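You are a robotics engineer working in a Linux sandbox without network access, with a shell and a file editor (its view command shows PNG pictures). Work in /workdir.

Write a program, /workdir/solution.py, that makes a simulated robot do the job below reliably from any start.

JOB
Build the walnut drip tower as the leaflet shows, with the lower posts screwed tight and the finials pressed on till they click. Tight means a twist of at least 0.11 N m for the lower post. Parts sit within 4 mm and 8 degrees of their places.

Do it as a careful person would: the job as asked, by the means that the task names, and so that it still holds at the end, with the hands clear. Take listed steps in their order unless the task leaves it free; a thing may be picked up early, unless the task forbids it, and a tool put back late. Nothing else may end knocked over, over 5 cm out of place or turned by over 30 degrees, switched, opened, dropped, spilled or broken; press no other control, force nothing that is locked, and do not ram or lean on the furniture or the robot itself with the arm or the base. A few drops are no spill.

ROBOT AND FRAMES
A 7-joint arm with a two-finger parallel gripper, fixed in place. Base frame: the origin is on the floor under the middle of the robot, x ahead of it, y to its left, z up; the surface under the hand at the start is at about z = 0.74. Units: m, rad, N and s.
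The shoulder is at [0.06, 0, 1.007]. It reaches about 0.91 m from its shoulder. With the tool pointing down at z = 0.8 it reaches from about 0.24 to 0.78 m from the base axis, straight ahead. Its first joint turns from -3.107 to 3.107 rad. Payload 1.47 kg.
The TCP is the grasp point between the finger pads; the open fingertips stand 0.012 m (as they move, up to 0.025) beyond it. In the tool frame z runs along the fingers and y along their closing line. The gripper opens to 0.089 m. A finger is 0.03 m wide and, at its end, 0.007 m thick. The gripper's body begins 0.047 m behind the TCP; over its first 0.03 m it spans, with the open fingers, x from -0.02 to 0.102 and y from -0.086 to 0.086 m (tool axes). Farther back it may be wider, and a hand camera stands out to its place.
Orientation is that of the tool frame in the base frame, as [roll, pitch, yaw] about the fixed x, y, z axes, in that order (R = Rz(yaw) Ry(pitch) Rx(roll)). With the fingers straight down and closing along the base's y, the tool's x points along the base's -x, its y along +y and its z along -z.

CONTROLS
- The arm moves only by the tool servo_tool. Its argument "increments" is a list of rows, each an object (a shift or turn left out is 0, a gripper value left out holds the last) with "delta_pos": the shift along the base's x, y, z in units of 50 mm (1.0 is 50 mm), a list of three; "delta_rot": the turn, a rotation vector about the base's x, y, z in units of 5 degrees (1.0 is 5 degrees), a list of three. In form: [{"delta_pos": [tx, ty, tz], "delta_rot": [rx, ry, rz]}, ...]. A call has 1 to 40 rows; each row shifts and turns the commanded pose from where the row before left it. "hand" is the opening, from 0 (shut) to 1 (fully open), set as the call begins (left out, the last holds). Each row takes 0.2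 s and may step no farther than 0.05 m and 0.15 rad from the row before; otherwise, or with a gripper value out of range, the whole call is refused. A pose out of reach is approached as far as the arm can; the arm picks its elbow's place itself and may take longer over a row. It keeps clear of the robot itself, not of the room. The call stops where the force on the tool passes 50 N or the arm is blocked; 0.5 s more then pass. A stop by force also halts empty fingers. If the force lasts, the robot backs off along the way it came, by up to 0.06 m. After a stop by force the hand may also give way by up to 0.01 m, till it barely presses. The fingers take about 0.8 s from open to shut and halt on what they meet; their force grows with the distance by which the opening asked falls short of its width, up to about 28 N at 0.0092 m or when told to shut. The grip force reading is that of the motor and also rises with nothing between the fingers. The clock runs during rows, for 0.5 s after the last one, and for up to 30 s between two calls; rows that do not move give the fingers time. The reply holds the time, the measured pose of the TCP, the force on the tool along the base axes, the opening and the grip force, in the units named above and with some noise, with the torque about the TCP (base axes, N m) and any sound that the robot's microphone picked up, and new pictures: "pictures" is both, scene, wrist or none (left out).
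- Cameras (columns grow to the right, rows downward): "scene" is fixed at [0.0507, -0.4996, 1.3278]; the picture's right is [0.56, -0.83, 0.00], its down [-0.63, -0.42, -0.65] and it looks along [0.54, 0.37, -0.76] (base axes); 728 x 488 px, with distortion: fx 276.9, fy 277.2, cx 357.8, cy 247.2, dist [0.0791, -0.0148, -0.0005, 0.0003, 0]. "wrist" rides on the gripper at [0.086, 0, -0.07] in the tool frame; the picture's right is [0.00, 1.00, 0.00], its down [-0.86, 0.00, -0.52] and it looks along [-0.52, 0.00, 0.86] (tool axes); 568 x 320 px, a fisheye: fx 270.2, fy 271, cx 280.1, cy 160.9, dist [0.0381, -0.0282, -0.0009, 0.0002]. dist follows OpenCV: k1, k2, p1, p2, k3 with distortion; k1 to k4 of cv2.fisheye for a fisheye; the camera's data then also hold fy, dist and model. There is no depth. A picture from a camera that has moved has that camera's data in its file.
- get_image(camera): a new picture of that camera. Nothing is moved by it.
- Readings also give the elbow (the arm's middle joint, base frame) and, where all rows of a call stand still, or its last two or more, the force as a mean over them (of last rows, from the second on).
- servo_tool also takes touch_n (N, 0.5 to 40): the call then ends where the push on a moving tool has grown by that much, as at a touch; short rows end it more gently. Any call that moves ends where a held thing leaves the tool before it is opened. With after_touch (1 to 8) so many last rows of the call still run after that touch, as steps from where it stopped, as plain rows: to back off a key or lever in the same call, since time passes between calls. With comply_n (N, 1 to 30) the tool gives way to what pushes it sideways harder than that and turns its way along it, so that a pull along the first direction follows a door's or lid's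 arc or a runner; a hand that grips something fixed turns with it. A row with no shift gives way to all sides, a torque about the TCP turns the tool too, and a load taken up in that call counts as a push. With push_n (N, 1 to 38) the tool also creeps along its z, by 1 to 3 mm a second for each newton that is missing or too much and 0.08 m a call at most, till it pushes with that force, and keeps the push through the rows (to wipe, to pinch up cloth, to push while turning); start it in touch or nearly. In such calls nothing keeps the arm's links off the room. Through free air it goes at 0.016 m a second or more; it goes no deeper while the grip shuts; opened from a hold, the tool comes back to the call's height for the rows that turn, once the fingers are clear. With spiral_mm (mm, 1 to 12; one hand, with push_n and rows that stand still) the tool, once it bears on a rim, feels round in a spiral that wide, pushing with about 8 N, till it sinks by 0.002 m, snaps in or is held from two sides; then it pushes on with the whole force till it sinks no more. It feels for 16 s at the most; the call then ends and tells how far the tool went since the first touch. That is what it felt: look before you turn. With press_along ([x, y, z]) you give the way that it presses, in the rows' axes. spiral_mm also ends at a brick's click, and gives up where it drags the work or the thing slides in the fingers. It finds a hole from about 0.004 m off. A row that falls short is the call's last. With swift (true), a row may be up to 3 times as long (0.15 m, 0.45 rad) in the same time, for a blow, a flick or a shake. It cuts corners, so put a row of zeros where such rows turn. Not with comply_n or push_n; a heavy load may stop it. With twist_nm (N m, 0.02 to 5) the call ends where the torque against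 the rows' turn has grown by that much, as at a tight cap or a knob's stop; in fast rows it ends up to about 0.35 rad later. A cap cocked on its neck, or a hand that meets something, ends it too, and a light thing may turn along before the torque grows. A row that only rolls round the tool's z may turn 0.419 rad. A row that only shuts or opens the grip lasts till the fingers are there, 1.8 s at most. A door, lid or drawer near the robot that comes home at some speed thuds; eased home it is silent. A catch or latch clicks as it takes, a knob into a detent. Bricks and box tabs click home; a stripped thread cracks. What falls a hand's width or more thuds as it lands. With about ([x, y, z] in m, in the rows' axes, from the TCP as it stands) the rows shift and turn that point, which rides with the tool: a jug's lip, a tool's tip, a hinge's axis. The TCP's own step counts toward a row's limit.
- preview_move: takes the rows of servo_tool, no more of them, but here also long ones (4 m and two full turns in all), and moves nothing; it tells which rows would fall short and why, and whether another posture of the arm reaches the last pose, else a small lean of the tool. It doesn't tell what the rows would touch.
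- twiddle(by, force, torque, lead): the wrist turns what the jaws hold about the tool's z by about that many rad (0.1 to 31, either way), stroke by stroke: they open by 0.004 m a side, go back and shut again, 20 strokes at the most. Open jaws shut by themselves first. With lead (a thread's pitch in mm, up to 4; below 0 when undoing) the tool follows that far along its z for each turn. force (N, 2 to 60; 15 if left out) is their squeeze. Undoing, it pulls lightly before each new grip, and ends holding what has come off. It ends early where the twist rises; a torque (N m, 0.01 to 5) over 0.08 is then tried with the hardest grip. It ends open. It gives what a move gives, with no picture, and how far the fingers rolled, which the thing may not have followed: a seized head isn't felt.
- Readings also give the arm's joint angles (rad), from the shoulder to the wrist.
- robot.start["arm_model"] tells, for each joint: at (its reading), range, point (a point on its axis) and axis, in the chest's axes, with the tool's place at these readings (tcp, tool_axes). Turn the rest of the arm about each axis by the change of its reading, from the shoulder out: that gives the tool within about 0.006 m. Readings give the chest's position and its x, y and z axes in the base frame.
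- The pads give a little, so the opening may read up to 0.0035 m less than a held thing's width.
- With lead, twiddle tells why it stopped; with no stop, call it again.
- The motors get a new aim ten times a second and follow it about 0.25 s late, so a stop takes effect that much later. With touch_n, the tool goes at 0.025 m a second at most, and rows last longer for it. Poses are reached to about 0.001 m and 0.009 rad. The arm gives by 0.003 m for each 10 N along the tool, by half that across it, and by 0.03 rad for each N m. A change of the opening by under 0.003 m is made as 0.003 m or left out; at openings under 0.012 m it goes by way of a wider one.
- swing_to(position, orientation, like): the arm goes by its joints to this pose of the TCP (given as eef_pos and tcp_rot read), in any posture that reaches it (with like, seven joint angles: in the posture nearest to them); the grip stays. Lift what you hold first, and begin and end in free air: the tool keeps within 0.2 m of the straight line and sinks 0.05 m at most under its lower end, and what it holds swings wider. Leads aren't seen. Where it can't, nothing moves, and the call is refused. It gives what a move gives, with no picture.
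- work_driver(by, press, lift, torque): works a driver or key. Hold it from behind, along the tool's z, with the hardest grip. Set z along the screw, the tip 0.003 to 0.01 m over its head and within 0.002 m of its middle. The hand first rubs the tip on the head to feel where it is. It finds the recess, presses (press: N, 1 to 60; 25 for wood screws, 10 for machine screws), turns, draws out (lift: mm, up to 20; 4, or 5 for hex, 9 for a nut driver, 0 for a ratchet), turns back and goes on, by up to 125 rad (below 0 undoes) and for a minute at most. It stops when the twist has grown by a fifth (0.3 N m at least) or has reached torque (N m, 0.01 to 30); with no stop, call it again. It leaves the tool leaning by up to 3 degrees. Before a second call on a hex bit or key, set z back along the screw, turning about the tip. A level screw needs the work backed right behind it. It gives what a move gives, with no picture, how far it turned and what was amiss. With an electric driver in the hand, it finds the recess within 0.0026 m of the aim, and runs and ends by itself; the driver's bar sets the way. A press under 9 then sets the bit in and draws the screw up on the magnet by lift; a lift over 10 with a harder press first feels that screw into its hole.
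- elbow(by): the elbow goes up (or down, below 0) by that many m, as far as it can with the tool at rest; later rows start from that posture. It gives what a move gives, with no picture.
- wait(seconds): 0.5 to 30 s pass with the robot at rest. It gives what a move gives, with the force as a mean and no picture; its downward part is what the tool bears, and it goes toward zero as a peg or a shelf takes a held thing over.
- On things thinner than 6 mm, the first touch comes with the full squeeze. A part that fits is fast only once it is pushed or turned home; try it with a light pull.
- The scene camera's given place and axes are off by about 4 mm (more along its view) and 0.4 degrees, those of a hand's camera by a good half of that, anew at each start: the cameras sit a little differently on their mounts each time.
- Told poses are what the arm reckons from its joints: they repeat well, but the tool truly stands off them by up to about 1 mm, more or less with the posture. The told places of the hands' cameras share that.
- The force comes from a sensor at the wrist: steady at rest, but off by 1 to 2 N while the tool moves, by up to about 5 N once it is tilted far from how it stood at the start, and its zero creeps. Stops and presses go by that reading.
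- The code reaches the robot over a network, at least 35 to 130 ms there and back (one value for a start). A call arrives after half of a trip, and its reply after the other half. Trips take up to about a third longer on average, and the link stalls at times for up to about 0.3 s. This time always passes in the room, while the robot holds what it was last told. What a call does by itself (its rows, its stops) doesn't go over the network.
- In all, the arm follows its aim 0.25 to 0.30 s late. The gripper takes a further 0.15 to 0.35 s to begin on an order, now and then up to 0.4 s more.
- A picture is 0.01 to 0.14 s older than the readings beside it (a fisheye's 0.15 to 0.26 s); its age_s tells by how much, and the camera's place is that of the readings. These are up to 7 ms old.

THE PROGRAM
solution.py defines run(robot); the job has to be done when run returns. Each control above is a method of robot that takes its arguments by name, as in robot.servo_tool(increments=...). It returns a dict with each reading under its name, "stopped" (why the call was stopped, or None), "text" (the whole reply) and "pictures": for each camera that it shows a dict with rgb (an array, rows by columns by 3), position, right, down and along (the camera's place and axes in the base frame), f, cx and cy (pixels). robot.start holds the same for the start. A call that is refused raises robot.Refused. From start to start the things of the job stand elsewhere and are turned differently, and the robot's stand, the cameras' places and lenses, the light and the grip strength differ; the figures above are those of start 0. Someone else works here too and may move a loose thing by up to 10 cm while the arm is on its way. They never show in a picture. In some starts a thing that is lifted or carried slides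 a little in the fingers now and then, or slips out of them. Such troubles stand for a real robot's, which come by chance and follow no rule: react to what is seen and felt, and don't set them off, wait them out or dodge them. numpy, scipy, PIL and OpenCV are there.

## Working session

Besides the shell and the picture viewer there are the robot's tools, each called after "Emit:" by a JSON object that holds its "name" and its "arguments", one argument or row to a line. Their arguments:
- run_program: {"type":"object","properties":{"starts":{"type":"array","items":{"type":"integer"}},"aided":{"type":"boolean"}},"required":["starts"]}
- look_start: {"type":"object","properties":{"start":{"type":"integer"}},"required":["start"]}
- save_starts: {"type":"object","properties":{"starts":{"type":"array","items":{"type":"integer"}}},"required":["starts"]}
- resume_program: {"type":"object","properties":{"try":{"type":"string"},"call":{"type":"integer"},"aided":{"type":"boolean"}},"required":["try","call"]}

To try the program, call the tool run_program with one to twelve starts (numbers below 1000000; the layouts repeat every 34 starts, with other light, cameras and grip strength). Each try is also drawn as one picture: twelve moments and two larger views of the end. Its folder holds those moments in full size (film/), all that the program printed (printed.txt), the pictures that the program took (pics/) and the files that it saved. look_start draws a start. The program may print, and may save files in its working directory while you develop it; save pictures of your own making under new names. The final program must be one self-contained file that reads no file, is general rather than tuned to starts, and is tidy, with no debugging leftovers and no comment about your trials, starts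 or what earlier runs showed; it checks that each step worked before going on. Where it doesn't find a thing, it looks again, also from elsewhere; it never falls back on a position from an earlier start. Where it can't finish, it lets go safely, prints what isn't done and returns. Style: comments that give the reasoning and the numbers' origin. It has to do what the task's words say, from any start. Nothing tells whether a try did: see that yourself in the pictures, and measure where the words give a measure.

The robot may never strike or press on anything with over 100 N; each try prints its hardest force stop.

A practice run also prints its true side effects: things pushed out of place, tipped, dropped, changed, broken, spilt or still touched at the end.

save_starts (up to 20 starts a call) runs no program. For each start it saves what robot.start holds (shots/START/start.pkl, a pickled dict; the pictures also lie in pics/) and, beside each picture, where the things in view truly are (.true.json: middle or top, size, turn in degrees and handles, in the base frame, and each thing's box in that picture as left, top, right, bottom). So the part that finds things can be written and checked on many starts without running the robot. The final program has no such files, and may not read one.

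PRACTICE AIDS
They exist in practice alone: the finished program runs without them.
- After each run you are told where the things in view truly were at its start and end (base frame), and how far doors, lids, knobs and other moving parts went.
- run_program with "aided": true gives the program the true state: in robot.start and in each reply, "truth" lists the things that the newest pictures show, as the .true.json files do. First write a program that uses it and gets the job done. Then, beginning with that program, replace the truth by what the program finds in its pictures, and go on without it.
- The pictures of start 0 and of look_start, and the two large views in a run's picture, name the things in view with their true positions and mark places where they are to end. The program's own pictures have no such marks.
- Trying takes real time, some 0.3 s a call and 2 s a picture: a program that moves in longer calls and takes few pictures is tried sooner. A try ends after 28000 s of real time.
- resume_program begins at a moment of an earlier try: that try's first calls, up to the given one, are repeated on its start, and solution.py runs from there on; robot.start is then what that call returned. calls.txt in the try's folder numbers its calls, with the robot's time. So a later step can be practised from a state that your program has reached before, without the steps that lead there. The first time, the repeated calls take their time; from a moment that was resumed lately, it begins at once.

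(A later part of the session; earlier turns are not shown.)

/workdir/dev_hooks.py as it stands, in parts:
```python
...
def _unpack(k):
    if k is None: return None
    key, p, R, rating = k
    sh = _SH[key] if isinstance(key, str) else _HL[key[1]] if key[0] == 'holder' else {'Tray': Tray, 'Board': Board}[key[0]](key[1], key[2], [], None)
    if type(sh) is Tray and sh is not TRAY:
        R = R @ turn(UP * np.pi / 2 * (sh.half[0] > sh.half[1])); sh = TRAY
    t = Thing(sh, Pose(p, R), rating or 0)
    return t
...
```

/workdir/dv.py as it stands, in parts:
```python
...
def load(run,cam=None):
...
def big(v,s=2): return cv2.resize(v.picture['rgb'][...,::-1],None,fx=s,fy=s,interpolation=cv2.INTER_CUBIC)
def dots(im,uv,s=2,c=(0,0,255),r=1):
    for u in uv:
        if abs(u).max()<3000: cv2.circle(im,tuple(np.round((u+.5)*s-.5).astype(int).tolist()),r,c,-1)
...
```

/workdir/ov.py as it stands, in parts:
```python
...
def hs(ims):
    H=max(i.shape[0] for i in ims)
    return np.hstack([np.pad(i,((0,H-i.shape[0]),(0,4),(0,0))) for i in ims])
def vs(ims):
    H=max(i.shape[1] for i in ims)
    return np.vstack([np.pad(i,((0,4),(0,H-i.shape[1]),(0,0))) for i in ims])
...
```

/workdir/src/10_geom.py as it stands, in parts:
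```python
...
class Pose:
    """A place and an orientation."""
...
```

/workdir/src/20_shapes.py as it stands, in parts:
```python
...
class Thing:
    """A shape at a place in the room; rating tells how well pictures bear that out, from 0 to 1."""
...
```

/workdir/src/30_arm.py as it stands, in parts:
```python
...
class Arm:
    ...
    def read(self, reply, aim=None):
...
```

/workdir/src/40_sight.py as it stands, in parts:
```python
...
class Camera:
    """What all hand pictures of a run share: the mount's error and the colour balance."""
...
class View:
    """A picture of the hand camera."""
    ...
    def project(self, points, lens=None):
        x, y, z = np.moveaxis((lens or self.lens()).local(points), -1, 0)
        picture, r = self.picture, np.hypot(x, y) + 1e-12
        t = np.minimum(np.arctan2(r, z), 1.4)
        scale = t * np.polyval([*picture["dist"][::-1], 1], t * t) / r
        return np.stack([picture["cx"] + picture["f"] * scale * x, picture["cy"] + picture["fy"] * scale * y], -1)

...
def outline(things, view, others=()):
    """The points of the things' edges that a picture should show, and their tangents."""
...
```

```bash
cd /workdir; sed -n 580,860p src/70_job.py
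```

```text
        """With the shut fingertips, push a part that is hemmed in 3 cm toward open room. True if that can be done."""
        def room_after(shift):
            return self.clearance(skin + shift, thing)[1].min()

        skin, balls = thing.pose.apply(thing.shape.skin), padded_balls(0)
        ways = [way for way in map(heading, np.arange(0, 6.2, 15 * DEG))
                if min(room_after(way * k * 0.01) for k in (1, 2, 3)) > min(room_after(0), 0.005) - 2 * MM]
        # A little chance in the choice keeps a push that has failed from being tried over and over.
        away = (thing.middle - SHOULDER) * [1, 1, 0]
        ways.sort(key=lambda way: CHANCE.uniform(0, 0.01) - room_after(way * 0.03) - room_after(way * 0.12) / 2
                  + way @ unit(away) * max(np.linalg.norm(away) - 0.68, 0))
        heights = [skin[:, 2].min() + 0.003, min(skin[:, 2].min() + 0.013, thing.middle[2]), skin[:, 2].max() - 0.003]
        for way, aside, height, lean, spin in product(ways, (0, 0.008, -0.008, 0.016, -0.016), heights,
                                                      (0, 0.3, 0.6, 0.85), (90, -90, 0, 180)):
            tip = np.r_[thing.middle[:2], height + 0.015 * np.sin(lean)] + cross(way, UP) * aside
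            hand = backed(hand_pose(tip, bearing(way) + spin * DEG, lean), tip_depth(0))
            while (thing.distance(hand.apply(balls[:, :3])) - balls[:, 3]).min() < 2 * MM:
                hand = hand.shifted(-way * 2 * MM)
            end = hand.shifted(way * 0.032)
            if (self.room.gap([hand], balls) > MM > self.room.gap([hand.shifted(way * 0.006)], balls)
                    and self.room.gap(line(backed(hand, 0.06), hand, 0.004), balls) > MM
                    and self.room.gap(line(hand, end, 0.004) + line(end, backed(end, 0.06), 0.01), balls, [thing]) > MM):
                self.go(backed(hand, 0.06), 0.0)
                if self.feel(hand):
                    self.feel(end)
                self.arm.straight(backed(self.arm.aim, 0.06), 0.015)
                return True
        return False

    def loosen(self, thing):
        """Give a part that can't be grasped more room, by pushing it or by taking a neighbour away."""
        if not self.nudge(thing):
            skin = thing.pose.apply(thing.shape.skin)
            gaps = {other: other.distance(skin).min() for other in self.room.loose if other is not thing}
            if any(self.put_aside(other) for other in sorted(gaps, key=gaps.get) if gaps[other] < 0.05):
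                return
            self.misses.append(thing)
        self.room.loose.remove(thing)
        raise Lost(f"the {thing.shape.name} can't be grasped where it is", thing)

    def put_in_holder(self, thing):
        """Stand a glass or the valve in its holder, if that can be done with one grasp."""
        shape = thing.shape
        holder = next((other for other in self.room.fixtures if other.shape is HOLDERS.get(shape)), None)
        if not holder or thing.pose.tilt < 8 * DEG and np.linalg.norm((thing.middle - holder.middle)[:2]) < 0.01:
            return False
        holder = self.beneath(holder, holder.shape)
        places, hover = spins(shape, holder.pose), holder.shape.height + 0.014
        plan = self.plan(thing, places, hover)
        if not plan:
            return False

        def locate(view):
            return fit([holder], [view], [0.002, 0.002, 0, 0, 0, 0], [self.carried()], (6, 4, 3, 2))[0][0].pose

        self.take(plan)
        self.set_in(locate, 0.013, 0.005, 5, hover, self.carry(places, hover, plan.grasp)[1])
        self.room.loose.append(self.carried())
        self.let_go()
        return True

    def free_hand(self):
        """Get rid of the held part without harm: on a free spot, or at worst gently right where the hand is."""
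        shape = self.held.shape
        for places in self.rests(shape):
            if self.held and best_hold(self.room, places, self.grasp, 0.025, []):
                self.set_down(places)
        if self.held:
            self.feel(self.arm.aim.raised(TABLE - self.arm.aim.p[2]), 4, 0.005)
            left = self.carried()
            self.let_go()
            raise Lost(f"the {shape.name} was left where it was", left)

    # ---- building

    @property
    def step(self):
        return STEPS[len(self.room.tower) - 1]

    def seat(self, step):
        """Where a step's part belongs, going by how its mate really stands."""
        base, mate = self.room.tower[0], self.room.tower[step.mate]
        pose = base.pose @ Pose([step.side * POST_X, 0, step.seat * MM])
        if step.mate:
            pose.p[:2] = mate.pose.apply(UP * mate.shape.height)[:2]
        elif step.shape is SHELF:
            left, right = [t.pose.apply(UP * t.shape.height) for t in self.room.tower
                           if t.shape in (LOWER_POST, UPPER_POST)][-2:]
            pose = Pose([*(left + right)[:2] / 2, pose.p[2]], turn(UP * bearing(right - left)))
        return pose

    def refit_tower(self, views):
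        """Bring the tower in line with pictures. Near parts count most, as they show largest."""
        others = self.room.loose + ([self.carried()] if self.held else [])
        solid = [thing for thing in self.room.tower if thing.shape.colour != "glass"]
        moved, support = fit(solid, views, [0.002, 0.002, 0, 0, 0, 0.02], others, (6, 4, 3, 2, 1.5))
        motion = moved[0].pose @ solid[0].pose.inverse()
        self.room.tower = [Thing(thing.shape, motion @ thing.pose) for thing in self.room.tower]
        return support

    def screw_down(self):
        """Turn a lower post until its twist rises to 0.15 N m, a third more than is asked."""
        post = self.carried()
        if self.held.pose.tilt < np.pi - 2 * DEG or np.linalg.norm(self.held.middle - UPRIGHT_POST.middle) > 4 * MM:
            # The wrist turns about the tool's axis, so a leaning or slipped hold has to be changed first.
            self.let_go()
            self.room.loose.append(post)
            upright = [grasp for grasp in grasps(LOWER_POST) if grasp.hand.tilt > np.pi - DEG and abs(grasp.hand.p[0]) < MM]
            plan = plan_move(self.room, self.arm.aim, post, 0.01, spins(LOWER_POST, post.pose), 0.01, upright)
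            if not plan:
                raise Trouble("the lower post is out of reach for the upright hand")
            self.grip(plan)
        for _ in range(4):
            self.arm.read(self.robot.twiddle(by=30, force=20, torque=0.15, lead=1.0))
            if "torque asked" in self.arm.reply["text"]:
                return
        self.room.loose.append(post)
        self.let_go()
        raise Trouble("the lower post doesn't tighten")

    def press_home(self, finial):
        """Press a finial on with the shut fingertips, as the pads would slide on it. True if it has clicked."""
        for lean in LEANS:
            press = hand_pose(UP * FINIAL.height, 0, lean)
            press = Grasp(backed(press, tip_depth(0)), 0, 0, 0.02, padded_balls(0), 0)
            best = best_hold(self.room, spins(FINIAL, finial.pose), press, 0.02, [finial])
            if best:
                break
        else:
            raise Trouble("the finial is out of reach for pressing")
        over = best[1].raised(0.02) @ press.hand
        self.go(over, 0.0)
        # A push fit takes 35 N at most, and arm and fingers together give by 7 mm for each 10 N.
        for force in (25, 33, 40):
            if "snap" not in self.arm.heard:
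                self.feel(over.raised(-0.06), force, 0.002)
                self.arm.straight(over, 0.01)
        return "snap" in self.arm.heard

    def inspect(self, step, views):
        """See that the part just set stands in its place, and add it to the tower."""
        shape = step.shape
        self.room.tower.append(Thing(shape, self.seat(step)))
        try:
            views += self.side_view(self.arm.pose)
            self.refit_tower(views)
            if not self.in_place(self.remeasure(expected := self.room.tower[-1], views), step):
                views = self.look_round(expected.middle) or views
        finally:
            expected = self.room.tower.pop()
        seen = self.remeasure(expected, views)
        if seen and not self.in_place(seen, step):
            self.room.loose.append(seen)
            raise Trouble(f"the {shape.name} sits askew")
        if not seen:
            # It was felt to go in, so it counts as in place unless it turns up elsewhere.
            with self.minding(expected):
                found = self.hunt(expected)
            if sure(found) and not self.in_place(found, step):
                self.room.loose.append(found)
                raise Trouble(f"the {shape.name} is not in its place")
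        # The seat leaves the part a millimetre of play, and the carafe's ring a little more.
        play = (2 if shape is CARAFE else 0.7) * MM
        (placed,), _ = fit([expected], views, [play, play, 0.0003, 0.008, 0.008, 0.01], self.others(), (5, 4, 3, 2, 1.5))
        self.room.tower.append(Thing(shape, placed.pose.raised(expected.pose.p[2] - placed.pose.p[2])))

    def in_place(self, thing, step):
        """Whether a part is seen well within the 4 mm and 8 degrees that are allowed."""
        seat = Thing(step.shape, self.seat(step))
        return thing and np.linalg.norm(thing.middle - seat.middle) < 3.5 * MM and thing.pose.tilt < 5 * DEG

    def in_turn(self):
        """The loose parts in the order of their use: of two alike, one on the base or else the farther goes first."""
        return sorted(self.room.loose, key=lambda thing: -np.linalg.norm((thing.middle - SHOULDER)[:2]) - self.over_base(thing))

    def mount(self, step):
        """Fetch a step's part and set it in its place, or at least bring it where that can be done."""
        def locate(view):
            self.refit_tower([view])
            return self.seat(step)

        shape, hover = step.shape, step.hover * MM
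        parts = [thing for thing in self.in_turn() if thing.shape is shape]
        if not parts:
            raise Lost(f"no {shape.name} is to be seen", Thing(shape, self.seat(step)))
        if shape not in (LOWER_POST, FINIAL) and self.in_place(parts[0], step):
            self.room.loose.remove(parts[0])
            with self.minding(parts[0]):
                views = self.look_round(parts[0].middle)
            return self.inspect(step, views or [self.rise(0.01)])
        places = spins(shape, self.seat(step))
        for thing in parts[:1] if self.over_base(parts[0]) else parts:
            # A glass that is picked up lying swings in the fingers, which hardly shows; so it is stood up first.
            if thing.pose.tilt > 8 * DEG and (self.put_in_holder(thing) or shape is CARAFE and self.put_aside(thing)):
                return
            plan = self.plan(thing, places, hover)
            if plan:
                break
        else:
            if not any(self.put_aside(thing) for thing in parts):
                self.loosen(parts[0])
            return
        self.take(plan)
        self.arm.heard = ""
        # A lower post or a finial stands 3 mm high until it is screwed or pressed home.
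        slack, push = (6.5, 8) if shape in (LOWER_POST, FINIAL) else (np.clip(0.6 * step.entry, 3, 5), 5)
        self.set_in(locate, step.entry * MM, slack * MM, push, hover, self.carry(places, hover, plan.grasp)[1])
        if shape is LOWER_POST:
            self.screw_down()
        placed = self.carried()
        view = self.let_go()
        if shape is FINIAL:
            with self.minding(placed):
                if not self.press_home(placed):
                    raise Lost("the finial doesn't click", placed)
            self.room.tower.append(Thing(shape, self.seat(step)))
        else:
            self.inspect(step, [view])

    def shut_in(self):
        """The parts from which the tower will keep the arm by the time they are needed."""
        parts, base, later = self.in_turn(), self.room.tower[0], Room()
        later.fixtures, later.tower = self.room.fixtures, list(self.room.tower)
        for step in STEPS[len(self.room.tower) - 1:]:
            for thing in [thing for thing in parts if thing.shape is step.shape][:1]:
                parts.remove(thing)
                if step is not self.step and not any(
                        best_hold(later, spins(thing.shape, thing.pose), grasp, self.lift_for(thing), [])
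                        for grasp in grasps(thing.shape) + spare_grasps(thing.shape) * int(thing.pose.tilt > 8 * DEG)):
                    yield thing
            later.tower.append(Thing(step.shape, base.pose @ Pose([step.side * POST_X, 0, step.seat * MM])))

    def clear_way(self):
        """Move one part that lies on the base or would get shut in, if there is one. True if one was moved."""
        on_base = [thing for thing in self.room.loose if thing.shape is not self.step.shape and self.over_base(thing)]
        return any(self.put_in_holder(thing) or self.put_aside(thing) for thing in on_base + list(self.shut_in()))

    def build(self):
        self.take_stock()
        setbacks = 0
        while len(self.room.tower) <= len(STEPS):
            done = len(self.room.tower)
            try:
                if self.held:
                    self.free_hand()
                elif self.lost:
                    # A few searches of the whole table are enough.
                    setbacks += 4 * (not self.recover())
                elif not self.clear_way():
                    self.mount(self.step)
            except Trouble as trouble:
                print(f"Step {done}: {trouble}.")
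                if isinstance(trouble, Lost):
                    self.lost.append(trouble.thing)
            setbacks = 0 if len(self.room.tower) > done else setbacks + 1
            self.room.whim = 1.5 * (setbacks > 5)
            if setbacks > 30:
                raise Trouble(f"the {self.step.shape.name} could not be set in place")

    def withdraw(self):
        """Leave the hand empty, high up and near the robot."""
        if self.held:
            with suppress(Trouble):
                self.free_hand()
        for radius, height in product((0.3, 0.45), (1.25, 1.32)):
            with suppress(Trouble):
                self.go(from_polar([outward(self.arm.pose.p), radius, height, 0, 0, 0]))
                return


def run(robot):
    builder = Builder(robot)
    try:
        builder.build()
    except (Trouble, robot.Refused) as trouble:
        left = STEPS[max(len(builder.room.tower) - 1, 0):]
        print(f"Giving up: {trouble}. Not in place:", ", ".join(step.shape.name for step in left))
    with suppress(robot.Refused):
        builder.withdraw()
```

```bash
cd /workdir; grep -n -i -E "refit|NOT IN|STEP|left where|trouble" runs/028_start106/trace.txt | cut -c1-220 | tail -70
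```

```text
91:[167 540]   refit [0.1 0.7 0. ] 0.23 support 0.48 err [-0.8 -0.9 -4.9] truetilt 0
95:[167 540] ==== step 6 seat ring cpu 118 q3 -0.213
103:[179 563]   refit [-0.1 -0.5  0. ] 0.2 support 0.56 err [-1.  -1.5 -4.9] truetilt 0
107:[189 576]   refit [-0.1  0.1  0. ] 0.13 support 0.56 err [-1.  -1.3 -4.9] truetilt 0
111:[189 576] ==== step 7 brew glass cpu 124 q3 -0.007
119:[200 598]   refit [0.3 0.4 0. ] 0.06 support 0.5 err [-0.7 -0.9 -4.9] truetilt 0
122:[209 611]   refit [-0.2  0.   0. ] -0.24 support 0.5 err [-0.8 -0.9 -4.9] truetilt 0
126:[209 611] ==== step 8 stone filter cpu 130 q3 -0.178
134:[221 634]   refit [0.1 0.1 0. ] -0.06 support 0.49 err [-0.7 -0.7 -4.9] truetilt 0
137:[230 649]   refit [-0.  -0.2  0. ] 0.12 support 0.56 err [-0.8 -1.  -4.9] truetilt 0
141:[230 649] ==== step 9 shower dish cpu 135 q3 -0.047
149:[241 672]   refit [-0.   0.1  0. ] -0.08 support 0.53 err [-0.8 -0.9 -4.9] truetilt 0
152:[250 683]   refit [ 0.1 -0.3  0. ] 0.11 support 0.5 err [-0.7 -1.2 -4.9] truetilt 0
156:[250 683] ==== step 10 upper post cpu 141 q3 -0.089
164:[262 705]   refit [0.1 0.3 0. ] 0.02 support 0.51 err [-0.6 -0.9 -4.9] truetilt 0
167:[271 718]   refit [ 0.  -0.2  0. ] 0.39 support 0.53 err [-0.6 -1.  -4.9] truetilt 0
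171:[271 718] ==== step 11 upper post cpu 146 q3 -0.171
179:[282 737] PRINT Step 11: the upper post has slipped out of the fingers.
185:[297 796] ==== step 11 upper post cpu 226 q3 0.78
193:[310 824]   refit [0.6 0.8 0. ] 0.59 support 0.39 err [ 0.  -0.3 -4.9] truetilt 0
195:[318 832]   NOT IN [ 0.5  0.5 27.3] [ 0.3 -0.7 -0.2] [ 43.4 -90.    0. ]
197:[319 833]   refit [-0.2 -0.5  0. ] 0.17 support 0.38 err [-0.1 -0.8 -4.9] truetilt 0
205:[351 869]   NOT IN [-1.   1.2 28.5] [ 0.6 -0.8 -0.3] [ 43.4 -88.4  -0.1]
207:[352 871]   refit [-0.3 -0.1  0. ] 0.01 support 0.4 err [-0.4 -0.8 -4.9] truetilt 0
233:[450 988]   refit [0.8 0.5 0. ] -0.67 support 0.43 err [ 0.4 -0.3 -4.9] truetilt 0
238:[458 1002] ==== step 12 shelf cpu 234 q3 0.213
246:[471 1030]   refit [-0.3  1.7  0. ] -0.13 support 0.57 err [ 0.1  1.3 -4.9] truetilt 0
248:[479 1038]   NOT IN [ 0.9  0.8 22.6] [ 0.  -1.  -1.3] [-68.4  -0.6  -0.2]
250:[480 1040]   refit [-0.7  1.2  0. ] 0.06 support 0.58 err [-0.6  2.6 -4.9] truetilt 0
258:[512 1078]   NOT IN [-1.   2.  21.6] [ 0.3 -1.5 -1.2] [-68.6  -1.   -0.2]
260:[513 1080]   refit [-0.6  2.2  0. ] 0.24 support 0.65 err [-1.2  4.8 -4.9] truetilt 0
285:[613 1195]   NOT IN [-1.1  2.2 22.8] [ 0.6 -1.3 -0.7] [-68.2  -6.9   0.3]
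287:[614 1196] PRINT Step 12: the shelf doesn't go into its place.
290:[618 1202] PRINT Step 12: the shelf was left where it was.
301:[659 1297] ==== step 12 shelf cpu 298 q3 0.532
311:[674 1353]   refit [ 0.1 -0.3  0. ] 0.01 support 0.6 err [-1.1  4.4 -4.9] truetilt 0
313:[682 1361]   NOT IN [-0.1  0.8 22. ] [ 0.6 -1.5 -0.6] [-68.2   0.1  -0.2]
315:[683 1363]   refit [-0.3  1.   0. ] -0.05 support 0.6 err [-1.4  5.5 -4.9] truetilt 0
323:[715 1399]   NOT IN [-0.6  1.7 22.4] [ 0.7 -1.5 -0.8] [-68.1  -0.2  -0.1]
325:[716 1400]   refit [-0.1  0.3  0. ] -0.02 support 0.6 err [-1.4  5.8 -4.9] truetilt 0
350:[816 1516]   NOT IN [-1.5  2.5 23.2] [ 1.  -1.3 -0.4] [-68.    0.4  -0.4]
352:[817 1518] PRINT Step 12: the shelf doesn't go into its place.
355:[821 1524] PRINT Step 12: the shelf was left where it was.
369:[865 1621] ==== step 12 shelf cpu 356 q3 0.483
381:[884 1692]   refit [ 0.1 -0.1  0. ] -0.03 support 0.66 err [-1.3  5.7 -4.9] truetilt 0
383:[892 1700]   NOT IN [ 0.2  0.  22.6] [ 1.1 -1.6 -0.5] [-68.4  -0.2   0. ]
385:[893 1702]   refit [ 0.3 -0.9  0. ] 0.03 support 0.62 err [-1.   4.8 -4.9] truetilt 0
393:[925 1736]   NOT IN [-0.5  2.1 22.1] [ 1.3 -1.6  0.3] [-68.4  -0.   -0.1]
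395:[926 1738]   refit [ 0.1 -0.4  0. ] 0.01 support 0.63 err [-0.9  4.4 -4.9] truetilt 0
420:[1026 1850]   NOT IN [-2.   2.6 22.1] [ 1.6 -1.3 -0.3] [-68.3   0.1  -0.2]
422:[1027 1852] PRINT Step 12: the shelf doesn't go into its place.
429:[1035 1868] ==== step 12 shelf cpu 363 q3 -0.195
437:[1047 1890]   refit [ 1.4 -2.6  0. ] 0.29 support 0.57 err [ 0.5  1.8 -4.9] truetilt 0
441:[1057 1903]   refit [-0.4 -1.9  0. ] -1.04 support 0.52 err [ 0.1 -0.1 -4.9] truetilt 0
445:[1057 1903] ==== step 13 finial cpu 368 q3 -0.55
455:[1073 1933]   refit [-0.2  0.3  0. ] -0.11 support 0.52 err [-0.1  0.3 -4.9] truetilt 0
459:[1084 1950] ==== step 14 finial cpu 372 q3 -0.38
469:[1100 1983]   refit [-0.5 -1.4  0. ] -0.05 support 0.46 err [-0.5 -1.1 -4.9] truetilt 0
473:[1111 2001] ==== step 15 seat ring cpu 380 q3 0.222
481:[1124 2026]   refit [0.3 0.5 0. ] 0.06 support 0.51 err [-0.3 -0.6 -4.9] truetilt 0
484:[1133 2037]   refit [-0.6 -0.3  0. ] 0.05 support 0.53 err [-0.9 -0.9 -4.9] truetilt 0
488:[1133 2037] ==== step 16 drip valve cpu 385 q3 0.208
496:[1146 2065]   refit [0.1 0.  0. ] 0.15 support 0.53 err [-0.8 -0.9 -4.9] truetilt 0
499:[1155 2078]   refit [0.6 0.1 0. ] -0.2 support 0.52 err [-0.2 -0.8 -4.9] truetilt 0
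503:[1155 2078] ==== step 17 water glass cpu 391 q3 0.091
512:[1169 2105]   refit [0.3 0.3 0. ] -0.05 support 0.5 err [ 0.  -0.5 -4.9] truetilt 0
515:[1178 2117]   refit [ 0.1 -0.1  0. ] 0.02 support 0.47 err [ 0.2 -0.6 -4.9] truetilt 0
519:[1178 2117] ==== step 18 lid cpu 395 q3 -0.138
527:[1190 2140]   refit [-0.3 -0.   0. ] -0.07 support 0.49 err [-0.2 -0.6 -4.9] truetilt 0
531:[1200 2153]   refit [0. 0. 0.] 0.19 support 0.52 err [-0.1 -0.5 -4.9] truetilt 0
```

```bash
cd /workdir; sed -n 185,290p runs/028_start106/trace.txt | cut -c1-200; cat pv.py | head -40
```

```text
[297 796] ==== step 11 upper post cpu 226 q3 0.78
[297 796] plan upper post pick [ 3.7 -0.   0. ] cost 2.61 5.99 at [497.9  16.5 756.8] tilt 90
[302 809]   remeasure upper post 2 [ 0.3 -0.4  0.9] tilt 90.8 r 0.58 z 758.7
[302 809]   remeasure upper post 1 [-1.2  0.1 -1.6] tilt 90.1 r 0.60 z 756.2
[302 809]   grounded [ 0.   0.  -1.2] err [-0.8 -0.9  0.5] truetilt 90
[306 814]     grip 0.0 -> 20.0 28.6 [-0.  -0.6  0.1]
[307 816]   hold [-0.4  0.2 -0.1] [0.  0.1 0. ] w 0.02 err [-0.8 -0.   0.8] truetilt 90
[310 824]   hold [-0.1  0.  -0.1] [ 0.  -0.  -0.1] w 0.02 err [ 1.   0.6 -0.2] truetilt 1
[310 824]   refit [0.6 0.8 0. ] 0.59 support 0.39 err [ 0.  -0.3 -4.9] truetilt 0
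[315 828]     servo_tool 934.6 [ 1.1 -0.1  0.1] stopped in row 3: touch
[318 832]   NOT IN [ 0.5  0.5 27.3] [ 0.3 -0.7 -0.2] [ 43.4 -90.    0. ]
[319 833]   SLID [-0.   0.2  0.3] [-0.  -1.9  0. ] w 0.02 err [2.5 2.6 0.4] truetilt 1
[319 833]   refit [-0.2 -0.5  0. ] 0.17 support 0.38 err [-0.1 -0.8 -4.9] truetilt 0
[324 838]     servo_tool 935.0 [1.1 0.1 0.2] stopped in row 4: touch
[328 843]     servo_tool 935.7 [ 0.4 -0.7  0.6] stopped in row 3: touch
[332 848]     servo_tool 935.7 [ 0.5 -0.7  0.6] stopped in row 3: touch
[336 852]     servo_tool 935.6 [ 0.6 -0.6  0.8] stopped in row 3: touch
[340 857]     servo_tool 935.7 [ 0.6 -0.6  0.7] stopped in row 3: touch
[344 861]     servo_tool 935.7 [ 0.6 -0.6  0.6] stopped in row 3: touch
[348 866]     servo_tool 934.7 [ 0.8 -0.6  0.1] stopped in row 4: touch
[351 869]   NOT IN [-1.   1.2 28.5] [ 0.6 -0.8 -0.3] [ 43.4 -88.4  -0.1]
[352 871]   hold [ 0.3 -0.3  0.1] [-0.   0.   0.1] w 0.02 err [ 2.2  3.  -0.3] truetilt 1
[352 871]   refit [-0.3 -0.1  0. ] 0.01 support 0.4 err [-0.4 -0.8 -4.9] truetilt 0
[357 876]     servo_tool 935.5 [ 0.4 -0.6  0.6] stopped in row 4: touch
[361 881]     servo_tool 934.2 [ 1.1 -0.2 -0.1] stopped in row 4: touch
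[365 886]     servo_tool 934.8 [2.4 0.6 0.8] stopped in row 4: touch
[369 890]     servo_tool 935.7 [ 0.5 -0.7  0.6] stopped in row 3: touch
[373 895]     servo_tool 935.7 [ 0.4 -0.5  0.5] stopped in row 3: touch
[377 899]     servo_tool 935.5 [ 0.4 -0.6  0.3] stopped in row 3: touch
[381 904]     servo_tool 934.7 [ 1.2 -0.1  0.1] stopped in row 3: touch
[385 908]     servo_tool 934.4 [ 1.  -0.8  0. ] stopped in row 3: touch
[389 913]     servo_tool 935.6 [ 0.2 -0.9  0.7] stopped in row 4: touch
[393 918]     servo_tool 935.7 [ 0.2 -0.5  0.4] stopped in row 3: touch
[397 922]     servo_tool 935.7 [ 0.4 -0.7  0.5] stopped in row 3: touch
[401 927]     servo_tool 935.5 [ 0.3 -0.8  0.5] stopped in row 3: touch
[405 932]     servo_tool 934.2 [0.2 0.6 0.3] stopped in row 4: touch
[409 936]     servo_tool 935.3 [ 0.2 -0.9  0.3] stopped in row 4: touch
[413 941]     servo_tool 933.5 [ 0.6 -0.7  0. ] stopped in row 4: touch
[417 946]     servo_tool 935.6 [ 0.4 -0.6  0.8] stopped in row 4: touch
[421 951]     servo_tool 935.4 [ 0.2 -0.6  0.6] stopped in row 4: touch
[425 955]     servo_tool 935.4 [ 0.4 -0.6  0.5] stopped in row 4: touch
[429 960]     servo_tool 935.5 [ 0.3 -0.7  0.4] stopped in row 3: touch
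[433 964]     servo_tool 935.3 [ 0.3 -0.6  0.4] stopped in row 3: touch
[437 969]     servo_tool 934.8 [ 0.  -0.4  0.2] stopped in row 4: touch
[441 974]     servo_tool 933.5 [-0.1 -0.2 -0.1] stopped in row 4: touch
[445 980]     servo_tool 910.7 [ 1.1 -0.7  0.4] stopped in row 10: touch
[446 982]   inserted [ 2.3  2.1 -0.3] [ 2.5 -0.   0.1] [ 43.4 -88.1   0. ]
[447 983]     grip 26.0 -> 26.0 0.0 [ 1.  -0.7  0.2]
[450 988]   refit [0.8 0.5 0. ] -0.67 support 0.43 err [ 0.4 -0.3 -4.9] truetilt 0
[450 988]   remeasure upper post 2 None
[457 1001]     elbow 71 -> 40 q [-0.16, -0.66, 0.21]
[458 1002]   remeasure upper post 3 [-1.  -0.5  1. ] tilt 0.1 r 0.68 z 891.1
[458 1002] placed upper post [ 0.   0.9 -0. ] tilt 0.1 err [-0.5 -0.5  0.4] truetilt 0
[458 1002] ==== step 12 shelf cpu 234 q3 0.213
[458 1002] plan shelf pick [-90.1   0.2  -0.1] cost 0.0 0.21 at [ 510.8 -425.1  759.8] tilt 0
[463 1014]   remeasure shelf 2 [ 0.5 -0.3 -1.4] tilt 0.5 r 0.79 z 753.4
[463 1014]   remeasure shelf 1 [-0.  -0.   0.1] tilt 0.4 r 0.76 z 753.6
[463 1014]   grounded [0. 0. 0.] err [-0.7 -0.4  0.4] truetilt 0
[467 1020]     grip 0.0 -> 58.0 28.0 [ 0.1 -0.8 -0.3]
[468 1022]   hold [ 0.   0.4 -0.5] [-0.   0.5  0.1] w 0.058 err [-1.  -0.1  0.6] truetilt 0
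[471 1030]   hold [ 0.1  0.5 -0.5] [-0.   0.5 -0.1] w 0.058 err [-0.1 -0.2  1.2] truetilt 0
[471 1030]   refit [-0.3  1.7  0. ] -0.13 support 0.57 err [ 0.1  1.3 -4.9] truetilt 0
[476 1035]     servo_tool 1055.4 [ 0.3 -1.1 -1.1] stopped in row 4: touch
[479 1038]   NOT IN [ 0.9  0.8 22.6] [ 0.  -1.  -1.3] [-68.4  -0.6  -0.2]
[480 1040]   hold [ 0.   0.7 -0.3] [-0.   1.1 -0.1] w 0.058 err [-0.9 -0.5  0.4] truetilt 1
[480 1040]   refit [-0.7  1.2  0. ] 0.06 support 0.58 err [-0.6  2.6 -4.9] truetilt 0
[485 1045]     servo_tool 1061.3 [ 0.4 -1.  -0.2] stopped in row 3: touch
[489 1049]     servo_tool 1061.2 [ 0.5 -1.1 -0.2] stopped in row 3: touch
[493 1054]     servo_tool 1061.3 [ 0.3 -0.9 -0.3] stopped in row 3: touch
[497 1058]     servo_tool 1061.0 [ 0.3 -1.1  0. ] stopped in row 3: touch
[501 1064]     servo_tool 1051.3 [ 0.2 -1.3  0.5] stopped in row 7: touch
[505 1069]     servo_tool 1047.8 [ 0.1 -1.4 -1. ] stopped in row 7: touch
[509 1074]     servo_tool 1052.6 [ 0.3 -1.3 -0.6] stopped in row 6: touch
[512 1078]   NOT IN [-1.   2.  21.6] [ 0.3 -1.5 -1.2] [-68.6  -1.   -0.2]
[513 1080]   SLID [0.7 0.7 2.2] [-0.1  6.4 -0.1] w 0.058 err [-0.9 -1.1  0.5] truetilt 5
[513 1080]   refit [-0.6  2.2  0. ] 0.24 support 0.65 err [-1.2  4.8 -4.9] truetilt 0
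[518 1084]     servo_tool 1060.1 [ 0.2 -1.3 -0.4] stopped in row 3: touch
[522 1089]     servo_tool 1060.0 [ 0.3 -1.2 -0.3] stopped in row 4: touch
[526 1094]     servo_tool 1060.0 [ 0.  -1.1  0.3] stopped in row 4: touch
[530 1099]     servo_tool 1060.1 [ 0.3 -1.2  0.4] stopped in row 4: touch
[534 1103]     servo_tool 1060.0 [ 0.3 -1.  -0.1] stopped in row 4: touch
[538 1108]     servo_tool 1060.1 [ 0.4 -1.4 -0.1] stopped in row 3: touch
[542 1112]     servo_tool 1060.0 [ 0.3 -1.2 -0.1] stopped in row 3: touch
[546 1117]     servo_tool 1059.9 [ 0.3 -1.2  0.2] stopped in row 4: touch
[550 1122]     servo_tool 1060.0 [ 0.4 -1.5  0. ] stopped in row 4: touch
[554 1126]     servo_tool 1059.8 [ 0.4 -1.6 -0.3] stopped in row 4: touch
[558 1131]     servo_tool 1059.7 [ 0.5 -1.4 -0.1] stopped in row 4: touch
[562 1136]     servo_tool 1059.9 [ 0.1 -1.2  0.3] stopped in row 3: touch
[566 1140]     servo_tool 1059.9 [ 0.1 -1.4 -0.4] stopped in row 4: touch
[570 1145]     servo_tool 1059.7 [ 0.4 -1.5  0.4] stopped in row 4: touch
[574 1150]     servo_tool 1060.0 [ 0.3 -1.7 -0.1] stopped in row 4: touch
[578 1154]     servo_tool 1059.7 [ 0.4 -1.4  0.2] stopped in row 3: touch
[582 1159]     servo_tool 1059.6 [ 0.4 -1.5  0.1] stopped in row 4: touch
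[586 1164]     servo_tool 1059.6 [ 0.2 -1.4 -0.4] stopped in row 4: touch
[590 1168]     servo_tool 1059.7 [ 0.5 -1.4  0.4] stopped in row 4: touch
[594 1173]     servo_tool 1059.6 [ 0.4 -1.6  0.2] stopped in row 4: touch
[598 1177]     servo_tool 1059.8 [ 0.2 -1.6  0.1] stopped in row 3: touch
[602 1182]     servo_tool 1059.6 [ 0.5 -1.3  0.2] stopped in row 4: touch
[606 1187]     servo_tool 1059.6 [ 0.4 -1.4  0.2] stopped in row 4: touch
[610 1191]     servo_tool 1059.5 [ 0.4 -1.3  0.1] stopped in row 4: touch
[613 1195]   NOT IN [-1.1  2.2 22.8] [ 0.6 -1.3 -0.7] [-68.2  -6.9   0.3]
[614 1196]   hold [-0.3  0.1 -0.4] [-0.  -0.2  0. ] w 0.058 err [-0.8 -0.6  1. ] truetilt 0
[614 1196] PRINT Step 12: the shelf doesn't go into its place.
[615 1198]     servo_tool 1059.5 [ 0.3 -1.5 -0.2] stopped in row 5: touch
[617 1201]     grip 70.0 -> 69.9 0.2 [ 0.5 -1.4 -0.2]
[618 1202] PRINT Step 12: the shelf was left where it was.
"""pv.py OUT RUN:N[,N..] ... : logged pictures with the believed things drawn in"""
exec(open('/workdir/ov.py').read())
ims=[]
for a in sys.argv[1:]:
    run,ns=a.split(':'); ns=[int(x) for x in ns.split(',')]
    L=pickle.load(open(f'/workdir/runs/{run}/log.pkl','rb'))
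    for n in ns:
        l=min(L,key=lambda l:abs(l['n']-n)); cam=Camera(); cam.fix=l['state']['fix']
        v=View(cam,dict(l['pic'],rgb=cv2.imdecode(l['jpg'],1)),Pose(l['p'],l['R']),l['w']); im=big(v,1.2)
        T=[_unpack(x) for k in ('fixtures','loose') for x in l['state'][k]]; T=[t for t in T if t.shape.colour and np.linalg.norm((t.middle-l['p'])[:2])<.3]
        if l['state']['held']: h=_unpack(l['state']['held']); T.append(Thing(h.shape,v.hand@h.pose))
        if T: dots(im,v.project(outline(T,v)[0][::2]),1.2,(0,0,255),0)
        cv2.putText(im,f"{run[4:]} {l['n']} {l['tag'][:30]}",(5,14),0,.5,(0,255,255)); ims.append(im)
cv2.imwrite('v/a.png',vs([hs(ims[k:k+2]) for k in range(0,len(ims),2)]))
```

```bash
cd /workdir; cat src/40_sight.py
```

```text
# ---------------------------------------------------------------- pictures

class Camera:
    """What all hand pictures of a run share: the mount's error and the colour balance."""

    def __init__(self):
        self.fix = np.zeros(6)
        self.gain = np.ones(3, np.float32)


class View:
    """A picture of the hand camera."""
    ZOOM = 2            # the edge field has this many cells to a pixel

    def __init__(self, camera, picture, hand, width):
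        self.camera, self.picture, self.hand, self.width = camera, picture, hand, width
        self.told = Pose(picture["position"], np.column_stack([picture[k] for k in ("right", "down", "along")]))
        self.rgb = picture["rgb"]
        # The square root evens out the grain and gives dark parts their due.
        self.tone = 16 * np.sqrt(self.rgb + np.float32(8))
        self.clear, self.purpose, self.fields = self.clear_pixels(), None, None
        self.grain = np.median(abs(self.tensor())[self.clear > 0])

    def lens(self, fix=None):
        fix = self.camera.fix if fix is None else fix
        return self.told @ Pose(fix[:3], turn(fix[3:]))

    def project(self, points, lens=None):
        x, y, z = np.moveaxis((lens or self.lens()).local(points), -1, 0)
        picture, r = self.picture, np.hypot(x, y) + 1e-12
        t = np.minimum(np.arctan2(r, z), 1.4)
        scale = t * np.polyval([*picture["dist"][::-1], 1], t * t) / r
        return np.stack([picture["cx"] + picture["f"] * scale * x, picture["cy"] + picture["fy"] * scale * y], -1)

    def clear_pixels(self):
        """The pixels that show the room: inside the image circle and not on a finger."""
        rows, columns = self.rgb.shape[:2]
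        clear = np.zeros((rows, columns), np.uint8)
        cv2.circle(clear, (int(self.picture["cx"]), int(self.picture["cy"])), int(1.04 * self.picture["f"]), 1, -1)
        for block in finger_blocks(self.width):
            outline = cv2.convexHull(self.project(self.hand.apply(block)).astype(np.int32))
            cv2.fillConvexPoly(clear, outline, 0)
        return cv2.erode(clear, np.ones((5, 5), np.uint8), borderValue=0)

    def at(self, image, uv, how=cv2.INTER_LINEAR):
        uv = uv.astype(np.float32)
        if uv.ndim == 2:
            return cv2.remap(image, uv[None], None, how)[0]
        return cv2.remap(image, uv, None, how)

    def shows(self, uv):
        return self.at(self.clear, uv, cv2.INTER_NEAREST) > 0

    def colours(self, uv):
        return self.at(self.rgb, uv) * self.camera.gain

    def tensor(self):
        """The squared gradient as a complex number, so with twice its direction."""
        smooth = cv2.GaussianBlur(self.tone, None, 0.6)
        return ((cv2.Scharr(smooth, -1, 1, 0) + 1j * cv2.Scharr(smooth, -1, 0, 1)) ** 2).mean(-1) / 32 ** 2

    def field(self, tint, blur):
        """For finding a part of this colour: the edges, blurred by some pixels, and where the colour shows.

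        An edge's strength saturates, so that weak ones count too; glass makes
        none but weak ones. The doubled direction makes light-to-dark and
        dark-to-light alike, and lets grain and cloth average out.
        """
        if (tint, blur) != self.purpose:
            edges = self.tensor()
            square = abs(edges)
            edges *= self.clear / (square + 3 * self.grain)
            if tint == "glass":
                edges *= faintness(np.sqrt(ndimage.maximum_filter(square, 3)))
            edges = ndimage.gaussian_filter(np.dstack([edges.real, edges.imag]) * 127, (blur, blur, 0))
            edges = cv2.resize(edges, None, fx=self.ZOOM, fy=self.ZOOM)
            mask = self.clear * tinted(self.rgb * self.camera.gain, tint)
            self.purpose = tint, blur
            self.fields = np.rint(edges).astype(np.int8), np.kron(mask, np.ones((self.ZOOM,) * 2, np.uint8))
        return self.fields


def faintness(slope):
    """1 for an edge that glass could make, falling to 0 for stronger ones."""
    return 1 / (1 + (slope / 13) ** 4)


def finger_blocks(width):
    """The fingers and their links as convex sets of corners in the tool frame, for masking pictures."""
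    tip, pad = tip_depth(width), width / 2
    sections = [(0.015, pad, pad + 0.007, tip), (0.015, pad, pad + 0.013, tip - 0.03),
                (0.016, pad, pad + 0.024, tip - 0.04), (0.018, 0, 0.055, -0.065), (0.03, 0, 0.06, -0.09)]
    return [np.array([(x, side * y, z) for half, inner, outer, z in pair for x in (-half, 0, half)
                      for y in np.linspace(inner, outer, 3)])
            for side in (-1, 1) for pair in zip(sections, sections[1:])]


# Colours, with the table balanced to TABLE_GREEN, as bounds on
# brightness, log(red / green) and log(green / blue).
TABLE_GREEN = np.float32([100, 125, 100])
TINTS = {"table": [(45, -0.32, 0.14), (200, -0.16, 0.32)],
         "tray": [(30, -0.26, -0.12), (190, -0.08, 0.09)],
         "wood": [(20, 0.10, 0.18), (170, 0.42, 0.72)],
         "white": [(125, -0.14, 0.0), (500, 0.06, 0.28)],
         "dark": [(0, -0.30, -0.10), (92, 0.08, 0.30)],
         "sheen": [(60, -0.09, 0.06), (150, 0.02, 0.15)],
         "holder": [(0, -0.45, -0.35), (125, -0.05, 0.12)],
         "glass": [(60, -0.22, 0.06), (500, 0.0, 0.20)],
         "stone": [(60, -0.10, 0.08), (500, 0.08, 0.34)],
         "glint": [(215, -0.25, 0.10), (500, 0.30, 1.00)],
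         "any": [(0, -9, -9), (999, 9, 9)],
         "copper": [(30, 0.08, 0.22), (500, 1.20, 1.20)],
         "brass": [(25, -0.10, 0.42), (500, 0.30, 3.00)]}


def tinted(colours, tint):
    """Which colours have the tint, or one of several that it names."""
    logs = np.log(colours + 1)
    marks = np.stack([colours.mean(-1), logs[..., 0] - logs[..., 1], logs[..., 1] - logs[..., 2]], -1)
    return np.any([((marks >= TINTS[name][0]) & (marks <= TINTS[name][1])).all(-1) for name in tint.split()], 0)


def tint_of(thing):
    """Standing glass takes any colour from behind it; lying, it shows as a pale veil."""
    return "any" if thing.shape.colour == "glass" and thing.pose.tilt < 0.3 else thing.shape.colour


def hidden(points, eye, blockers):
    """Which points lie behind one of the opaque blockers, seen from the eye."""
    rays, behind = unit(eye - points), np.zeros(len(points), bool)
    for thing in blockers:
        if thing.shape.colour in ("glass", None):
            continue
        bound, offset = thing.shape.bound, thing.middle - points
        along = (offset * rays).sum(1)
        near = np.flatnonzero((along > -bound) & ((offset ** 2).sum(1) - along ** 2 < bound ** 2) & ~behind)
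        if len(near):
            steps = np.maximum(along[near] - bound, 1.5 * MM)[:, None] + np.arange(0, 2 * bound, 2.5 * MM)
            inside = thing.distance(points[near, None] + steps[..., None] * rays[near, None])
            behind[near] = inside.min(1) < -0.6 * MM
    return behind


def outline(things, view, others=()):
    """The points of the things' edges that a picture should show, and their tangents."""
    eye, edges = view.lens().p, []
    for thing in things:
        points, tangents = thing.shape.contour(thing.pose.local(eye))
        if tint_of(thing) == "glass":
            # Of a lying glass, only the edges on the near side and on the near end show.
            facing = unit(thing.pose.local(eye) - points) * (points - thing.shape.middle)
            near = (facing[:, :2].sum(1) > -0.15 * np.hypot(*points.T[:2])) | (facing[:, 2] > 0)
            points, tangents = points[near], tangents[near]
        edges.append((thing.pose.apply(points), tangents @ thing.pose.R.T))
    points, tangents = joined(edges)
    keep = view.shows(view.project(points))
    keep[keep] = ~hidden(points[keep], eye, [*things, *others])
    return points[keep], tangents[keep]


def find_edges(view, points, tangents, reach, glass):
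    """The picture's edges within reach (pixels) across an outline: places, normals, weights, offsets."""
    uv = view.project(points)
    along = unit(view.project(points + 1e-4 * tangents) - uv)
    normal = along[:, ::-1] * [1, -1]
    steps = np.arange(-reach - 2, reach + 2.01, 0.25)
    across = uv[:, None] + steps[:, None] * normal[:, None]
    strips = [view.at(view.tone, across + side * along[:, None], cv2.INTER_CUBIC) for side in (-1, 0, 1)]
    slope = np.linalg.norm(ndimage.gaussian_filter1d(sum(strips) / 3, 2.2, axis=1, order=1), axis=2) * 4
    askew = np.linalg.norm(ndimage.gaussian_filter1d(strips[2] - strips[0], 2.2, axis=1), axis=2) / 2
    peak = (slope >= np.roll(slope, 1, 1)) & (slope > np.roll(slope, -1, 1)) & (abs(steps) <= reach)
    strength = peak * view.shows(across) * slope ** 2 / (slope ** 2 + 4 * askew ** 2 + 4 * view.grain)
    if glass:
        strength *= 0.3 + 0.7 * faintness(slope)
    best = np.clip((strength * np.exp(-(steps / reach) ** 2)).argmax(1), 1, len(steps) - 2)
    rows = np.arange(len(uv))
    a, b, c = (slope[rows, best + k] for k in (-1, 0, 1))
    offset = steps[best] + 0.25 * np.clip(0.5 * (a - c) / np.minimum(a - 2 * b + c, -1e-6), -1, 1)
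    return uv + offset[:, None] * normal, normal, strength[rows, best], offset


def fit(things, views, spread, others=(), reaches=(4, 3, 2, 1.5, 1.2), mount=None, pivot=None):
    """Move the things as one so that their outlines meet the pictures' edges.

    spread holds how far they may be off: three shifts and three turns in the frame
    of pivot, or else about the first one's middle. With mount, a like spread for
    the camera, its error is found as well. Returns the moved things, and the
    share of their outlines that then lies on edges.
    """
    camera, pivot = views[0].camera, pivot or Pose(things[0].middle)
    glass = tint_of(things[0]) == "glass"
    sigma = np.r_[spread, np.zeros(6) if mount is None else mount]
    free, x, told = np.flatnonzero(sigma), np.zeros(12), camera.fix

    def motion(x):
        return pivot @ Pose(x[:3], turn(x[3:6])) @ pivot.inverse()

    def sightings(reach):
        moved = [Thing(thing.shape, motion(x) @ thing.pose) for thing in things]
        seen = []
        for view in views:
            points, tangents = outline(moved, view, others)
            if len(points):
                seen.append((view, motion(x).local(points), *find_edges(view, points, tangents, reach, glass)))
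        return moved, seen

    def misses(x):
        move = motion(x)
        return np.concatenate([((view.project(move.apply(points), view.lens(told + x[6:])) - uv) * normal).sum(1)
                               for view, points, uv, normal, _, _ in seen])

    for reach in reaches:
        _, seen = sightings(reach)
        if not seen:
            return things, 0.0
        strength = np.concatenate([s[4] for s in seen])
        miss = misses(x)
        slopes = np.column_stack([(misses(x + np.eye(12)[k] * sigma[k] * 0.01) - miss) / 0.01 for k in free])
        step = np.zeros(len(free))
        for _ in range(4):
            # Neighbouring points err alike, so each counts as if it were a whole pixel unsure.
            weight = strength / (1 + ((miss + slopes @ step) / (0.35 * reach)) ** 2)
            step = -np.linalg.solve(slopes.T @ (weight[:, None] * slopes) + np.eye(len(free)),
                                    slopes.T @ (weight * miss) + x[free] / sigma[free])
        x[free] += step * sigma[free]
        camera.fix = told + x[6:]
    moved, seen = sightings(1.2)
    hits = [strength * np.exp(-offset ** 2) for *_, strength, offset in seen]
    return moved, sum(h.sum() for h in hits) / (sum(map(len, hits)) + 10)


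def best_views(views, point, count):
    """The pictures that show a point largest and most squarely."""
    def merit(view):
        around = point + 0.025 * np.array([(0, 0, 0), (1, 0, 0), (-1, 0, 0), (0, 1, 0), (0, -1, 0)])
        line_of_sight = view.told.p - point
        return view.shows(view.project(around)).mean() * line_of_sight[2] / (line_of_sight @ line_of_sight)
    merits = np.array([merit(view) for view in views])
    return [views[k] for k in np.argsort(-merits)[:count] if merits[k] > max(0.3 * merits.max(), 0)]


def match(thing, views, offsets, blur=0):
    """How well a thing's outline and colour fit the pictures, for each of some small offsets."""
    def look_up(image, points):
        uv = view.project(points + MM * np.eye(4, 3, -1)[:, None])
        moved = uv[0] + np.tensordot(offsets / MM, uv[1:] - uv[0], 1)
        cells = ((moved + 0.5) * view.ZOOM).astype(np.int32)
        rows = image.reshape(image.shape[0] * image.shape[1], -1)
        return rows.take(cells[..., 1] * image.shape[1] + cells[..., 0], 0, mode="clip").reshape(len(offsets), -1)

    edge_sum, colour_sum, count = np.zeros(len(offsets)), 0, 10
    for view in views:
        points, tangents = outline([thing], view)
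        if len(points):
            edges, mask = view.field(tint_of(thing), blur)
            facing = -(unit(view.project(points + 1e-4 * tangents) - view.project(points)) @ [1, -1j]) ** 2
            edge_sum += look_up(edges, points) @ np.c_[facing.real, -facing.imag].astype(np.float32).ravel() / 127
            colour_sum += look_up(mask, thing.pose.apply(thing.shape.core[:50])).mean(1) * len(points)
            count += len(points)
    return edge_sum / count * (0.3 + 0.7 * (colour_sum / count) ** 2)
```

```bash
cd /workdir; cat ov.py | head -40; cat > /tmp/pt.py <<'EOF'
exec(open('/workdir/ov.py').read())
ims=[]
for a in sys.argv[1:]:
    run,ns=a.split(':'); ns=[int(x) for x in ns.split(',')]
    L=pickle.load(open(f'/workdir/runs/{run}/log.pkl','rb'))
    for n in ns:
        l=min(L,key=lambda l:abs(l['n']-n)); cam=Camera(); cam.fix=l['state']['fix']
        v=View(cam,dict(l['pic'],rgb=cv2.imdecode(l['jpg'],1)),Pose(l['p'],l['R']),l['w']); im=big(v,1.7)
        T=[_unpack(x) for x in l['state']['tower']]; T=[t for t in T if t.shape.colour!='glass']
        O=[]
        if l['state']['held']: h=_unpack(l['state']['held']); O=[Thing(h.shape,v.hand@h.pose)]
        dots(im,v.project(outline(T,v,O)[0]),1.7,(0,0,255),0)
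        if O: dots(im,v.project(outline(O,v)[0][::2]),1.7,(255,0,0),0)
        cv2.putText(im,f"{run[4:]} {l['n']} {l['tag'][:30]}",(5,14),0,.5,(0,255,255)); ims.append(im)
cv2.imwrite('v/a.png',vs([hs(ims[k:k+2]) for k in range(0,len(ims),2)]))
EOF
python3 /tmp/pt.py 028_start106:471,513,683,1047
```

```text
exec(open('/workdir/dv.py').read())
def crop(v,p,r=60,s=5,things=(),others=()):
    uv=v.project(np.array([p]))[0]
    im=big(v,s)
    if things:
        im2=im.copy()
        pts,_=outline(list(things),v,others); dots(im2,v.project(pts),s,(0,0,255),1)
    x,y=int(uv[0]*s),int(uv[1]*s); R=r*s
    def c(im):
        im=np.pad(im,((R,R),(R,R),(0,0))); 
        return im[max(y,0):max(y,0)+2*R,max(x,0):max(x,0)+2*R]
    return c(im2) if things else c(im)
def hs(ims):
    H=max(i.shape[0] for i in ims)
    return np.hstack([np.pad(i,((0,H-i.shape[0]),(0,4),(0,0))) for i in ims])
def vs(ims):
    H=max(i.shape[1] for i in ims)
    return np.vstack([np.pad(i,((0,4),(0,H-i.shape[1]),(0,0))) for i in ims])
def plane(v,o,u,w,ur,vr,res,tick=0.005,gain=1):
    U=np.arange(ur[0],ur[1],res);W=np.arange(vr[1],vr[0],-res)
    P=np.asarray(o)+U[None,:,None]*np.asarray(u)+W[:,None,None]*np.asarray(w)
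    m=v.project(P).astype(np.float32)
    im=cv2.remap(v.picture['rgb'][...,::-1].copy(),m[...,0],m[...,1],cv2.INTER_CUBIC)
    im=np.clip(im*float(gain),0,255).astype(np.uint8)
    o2=im.copy()
    for t in np.arange(np.ceil(ur[0]/tick),ur[1]/tick):
        x=int(round((t*tick-ur[0])/res)); cv2.line(o2,(x,0),(x,im.shape[0]),(0,0,255) if t==0 else (255,255,0),1)
        if t%2==0:
            for q in (im,o2): cv2.putText(q,str(int(round(t*tick*1000))),(x+1,10),0,.35,(0,0,255))
    for t in np.arange(np.ceil(vr[0]/tick),vr[1]/tick):
        y=int(round((vr[1]-t*tick)/res)); cv2.line(o2,(0,y),(im.shape[1],y),(0,0,255) if t==0 else (255,255,0),1)
        if t%2==0:
            for q in (im,o2): cv2.putText(q,str(int(round(t*tick*1000))),(0,y-1),0,.35,(0,0,255))
    return cv2.addWeighted(im,.8,o2,.2,0)
def side(v,o,w,h0,h1,res,axis=(0,0,1),**k):
    a=np.array(axis,float); u=unit(np.cross(np.array(o)-v.lens().p,a))
    return plane(v,o,u,a,(-w,w),(h0,h1),res,**k)
def top(v,o,w,res,h=None,**k): return plane(v,o,[1,0,0],[0,1,0],(-w,w),(-(h or w),h or w),res,**k)
```

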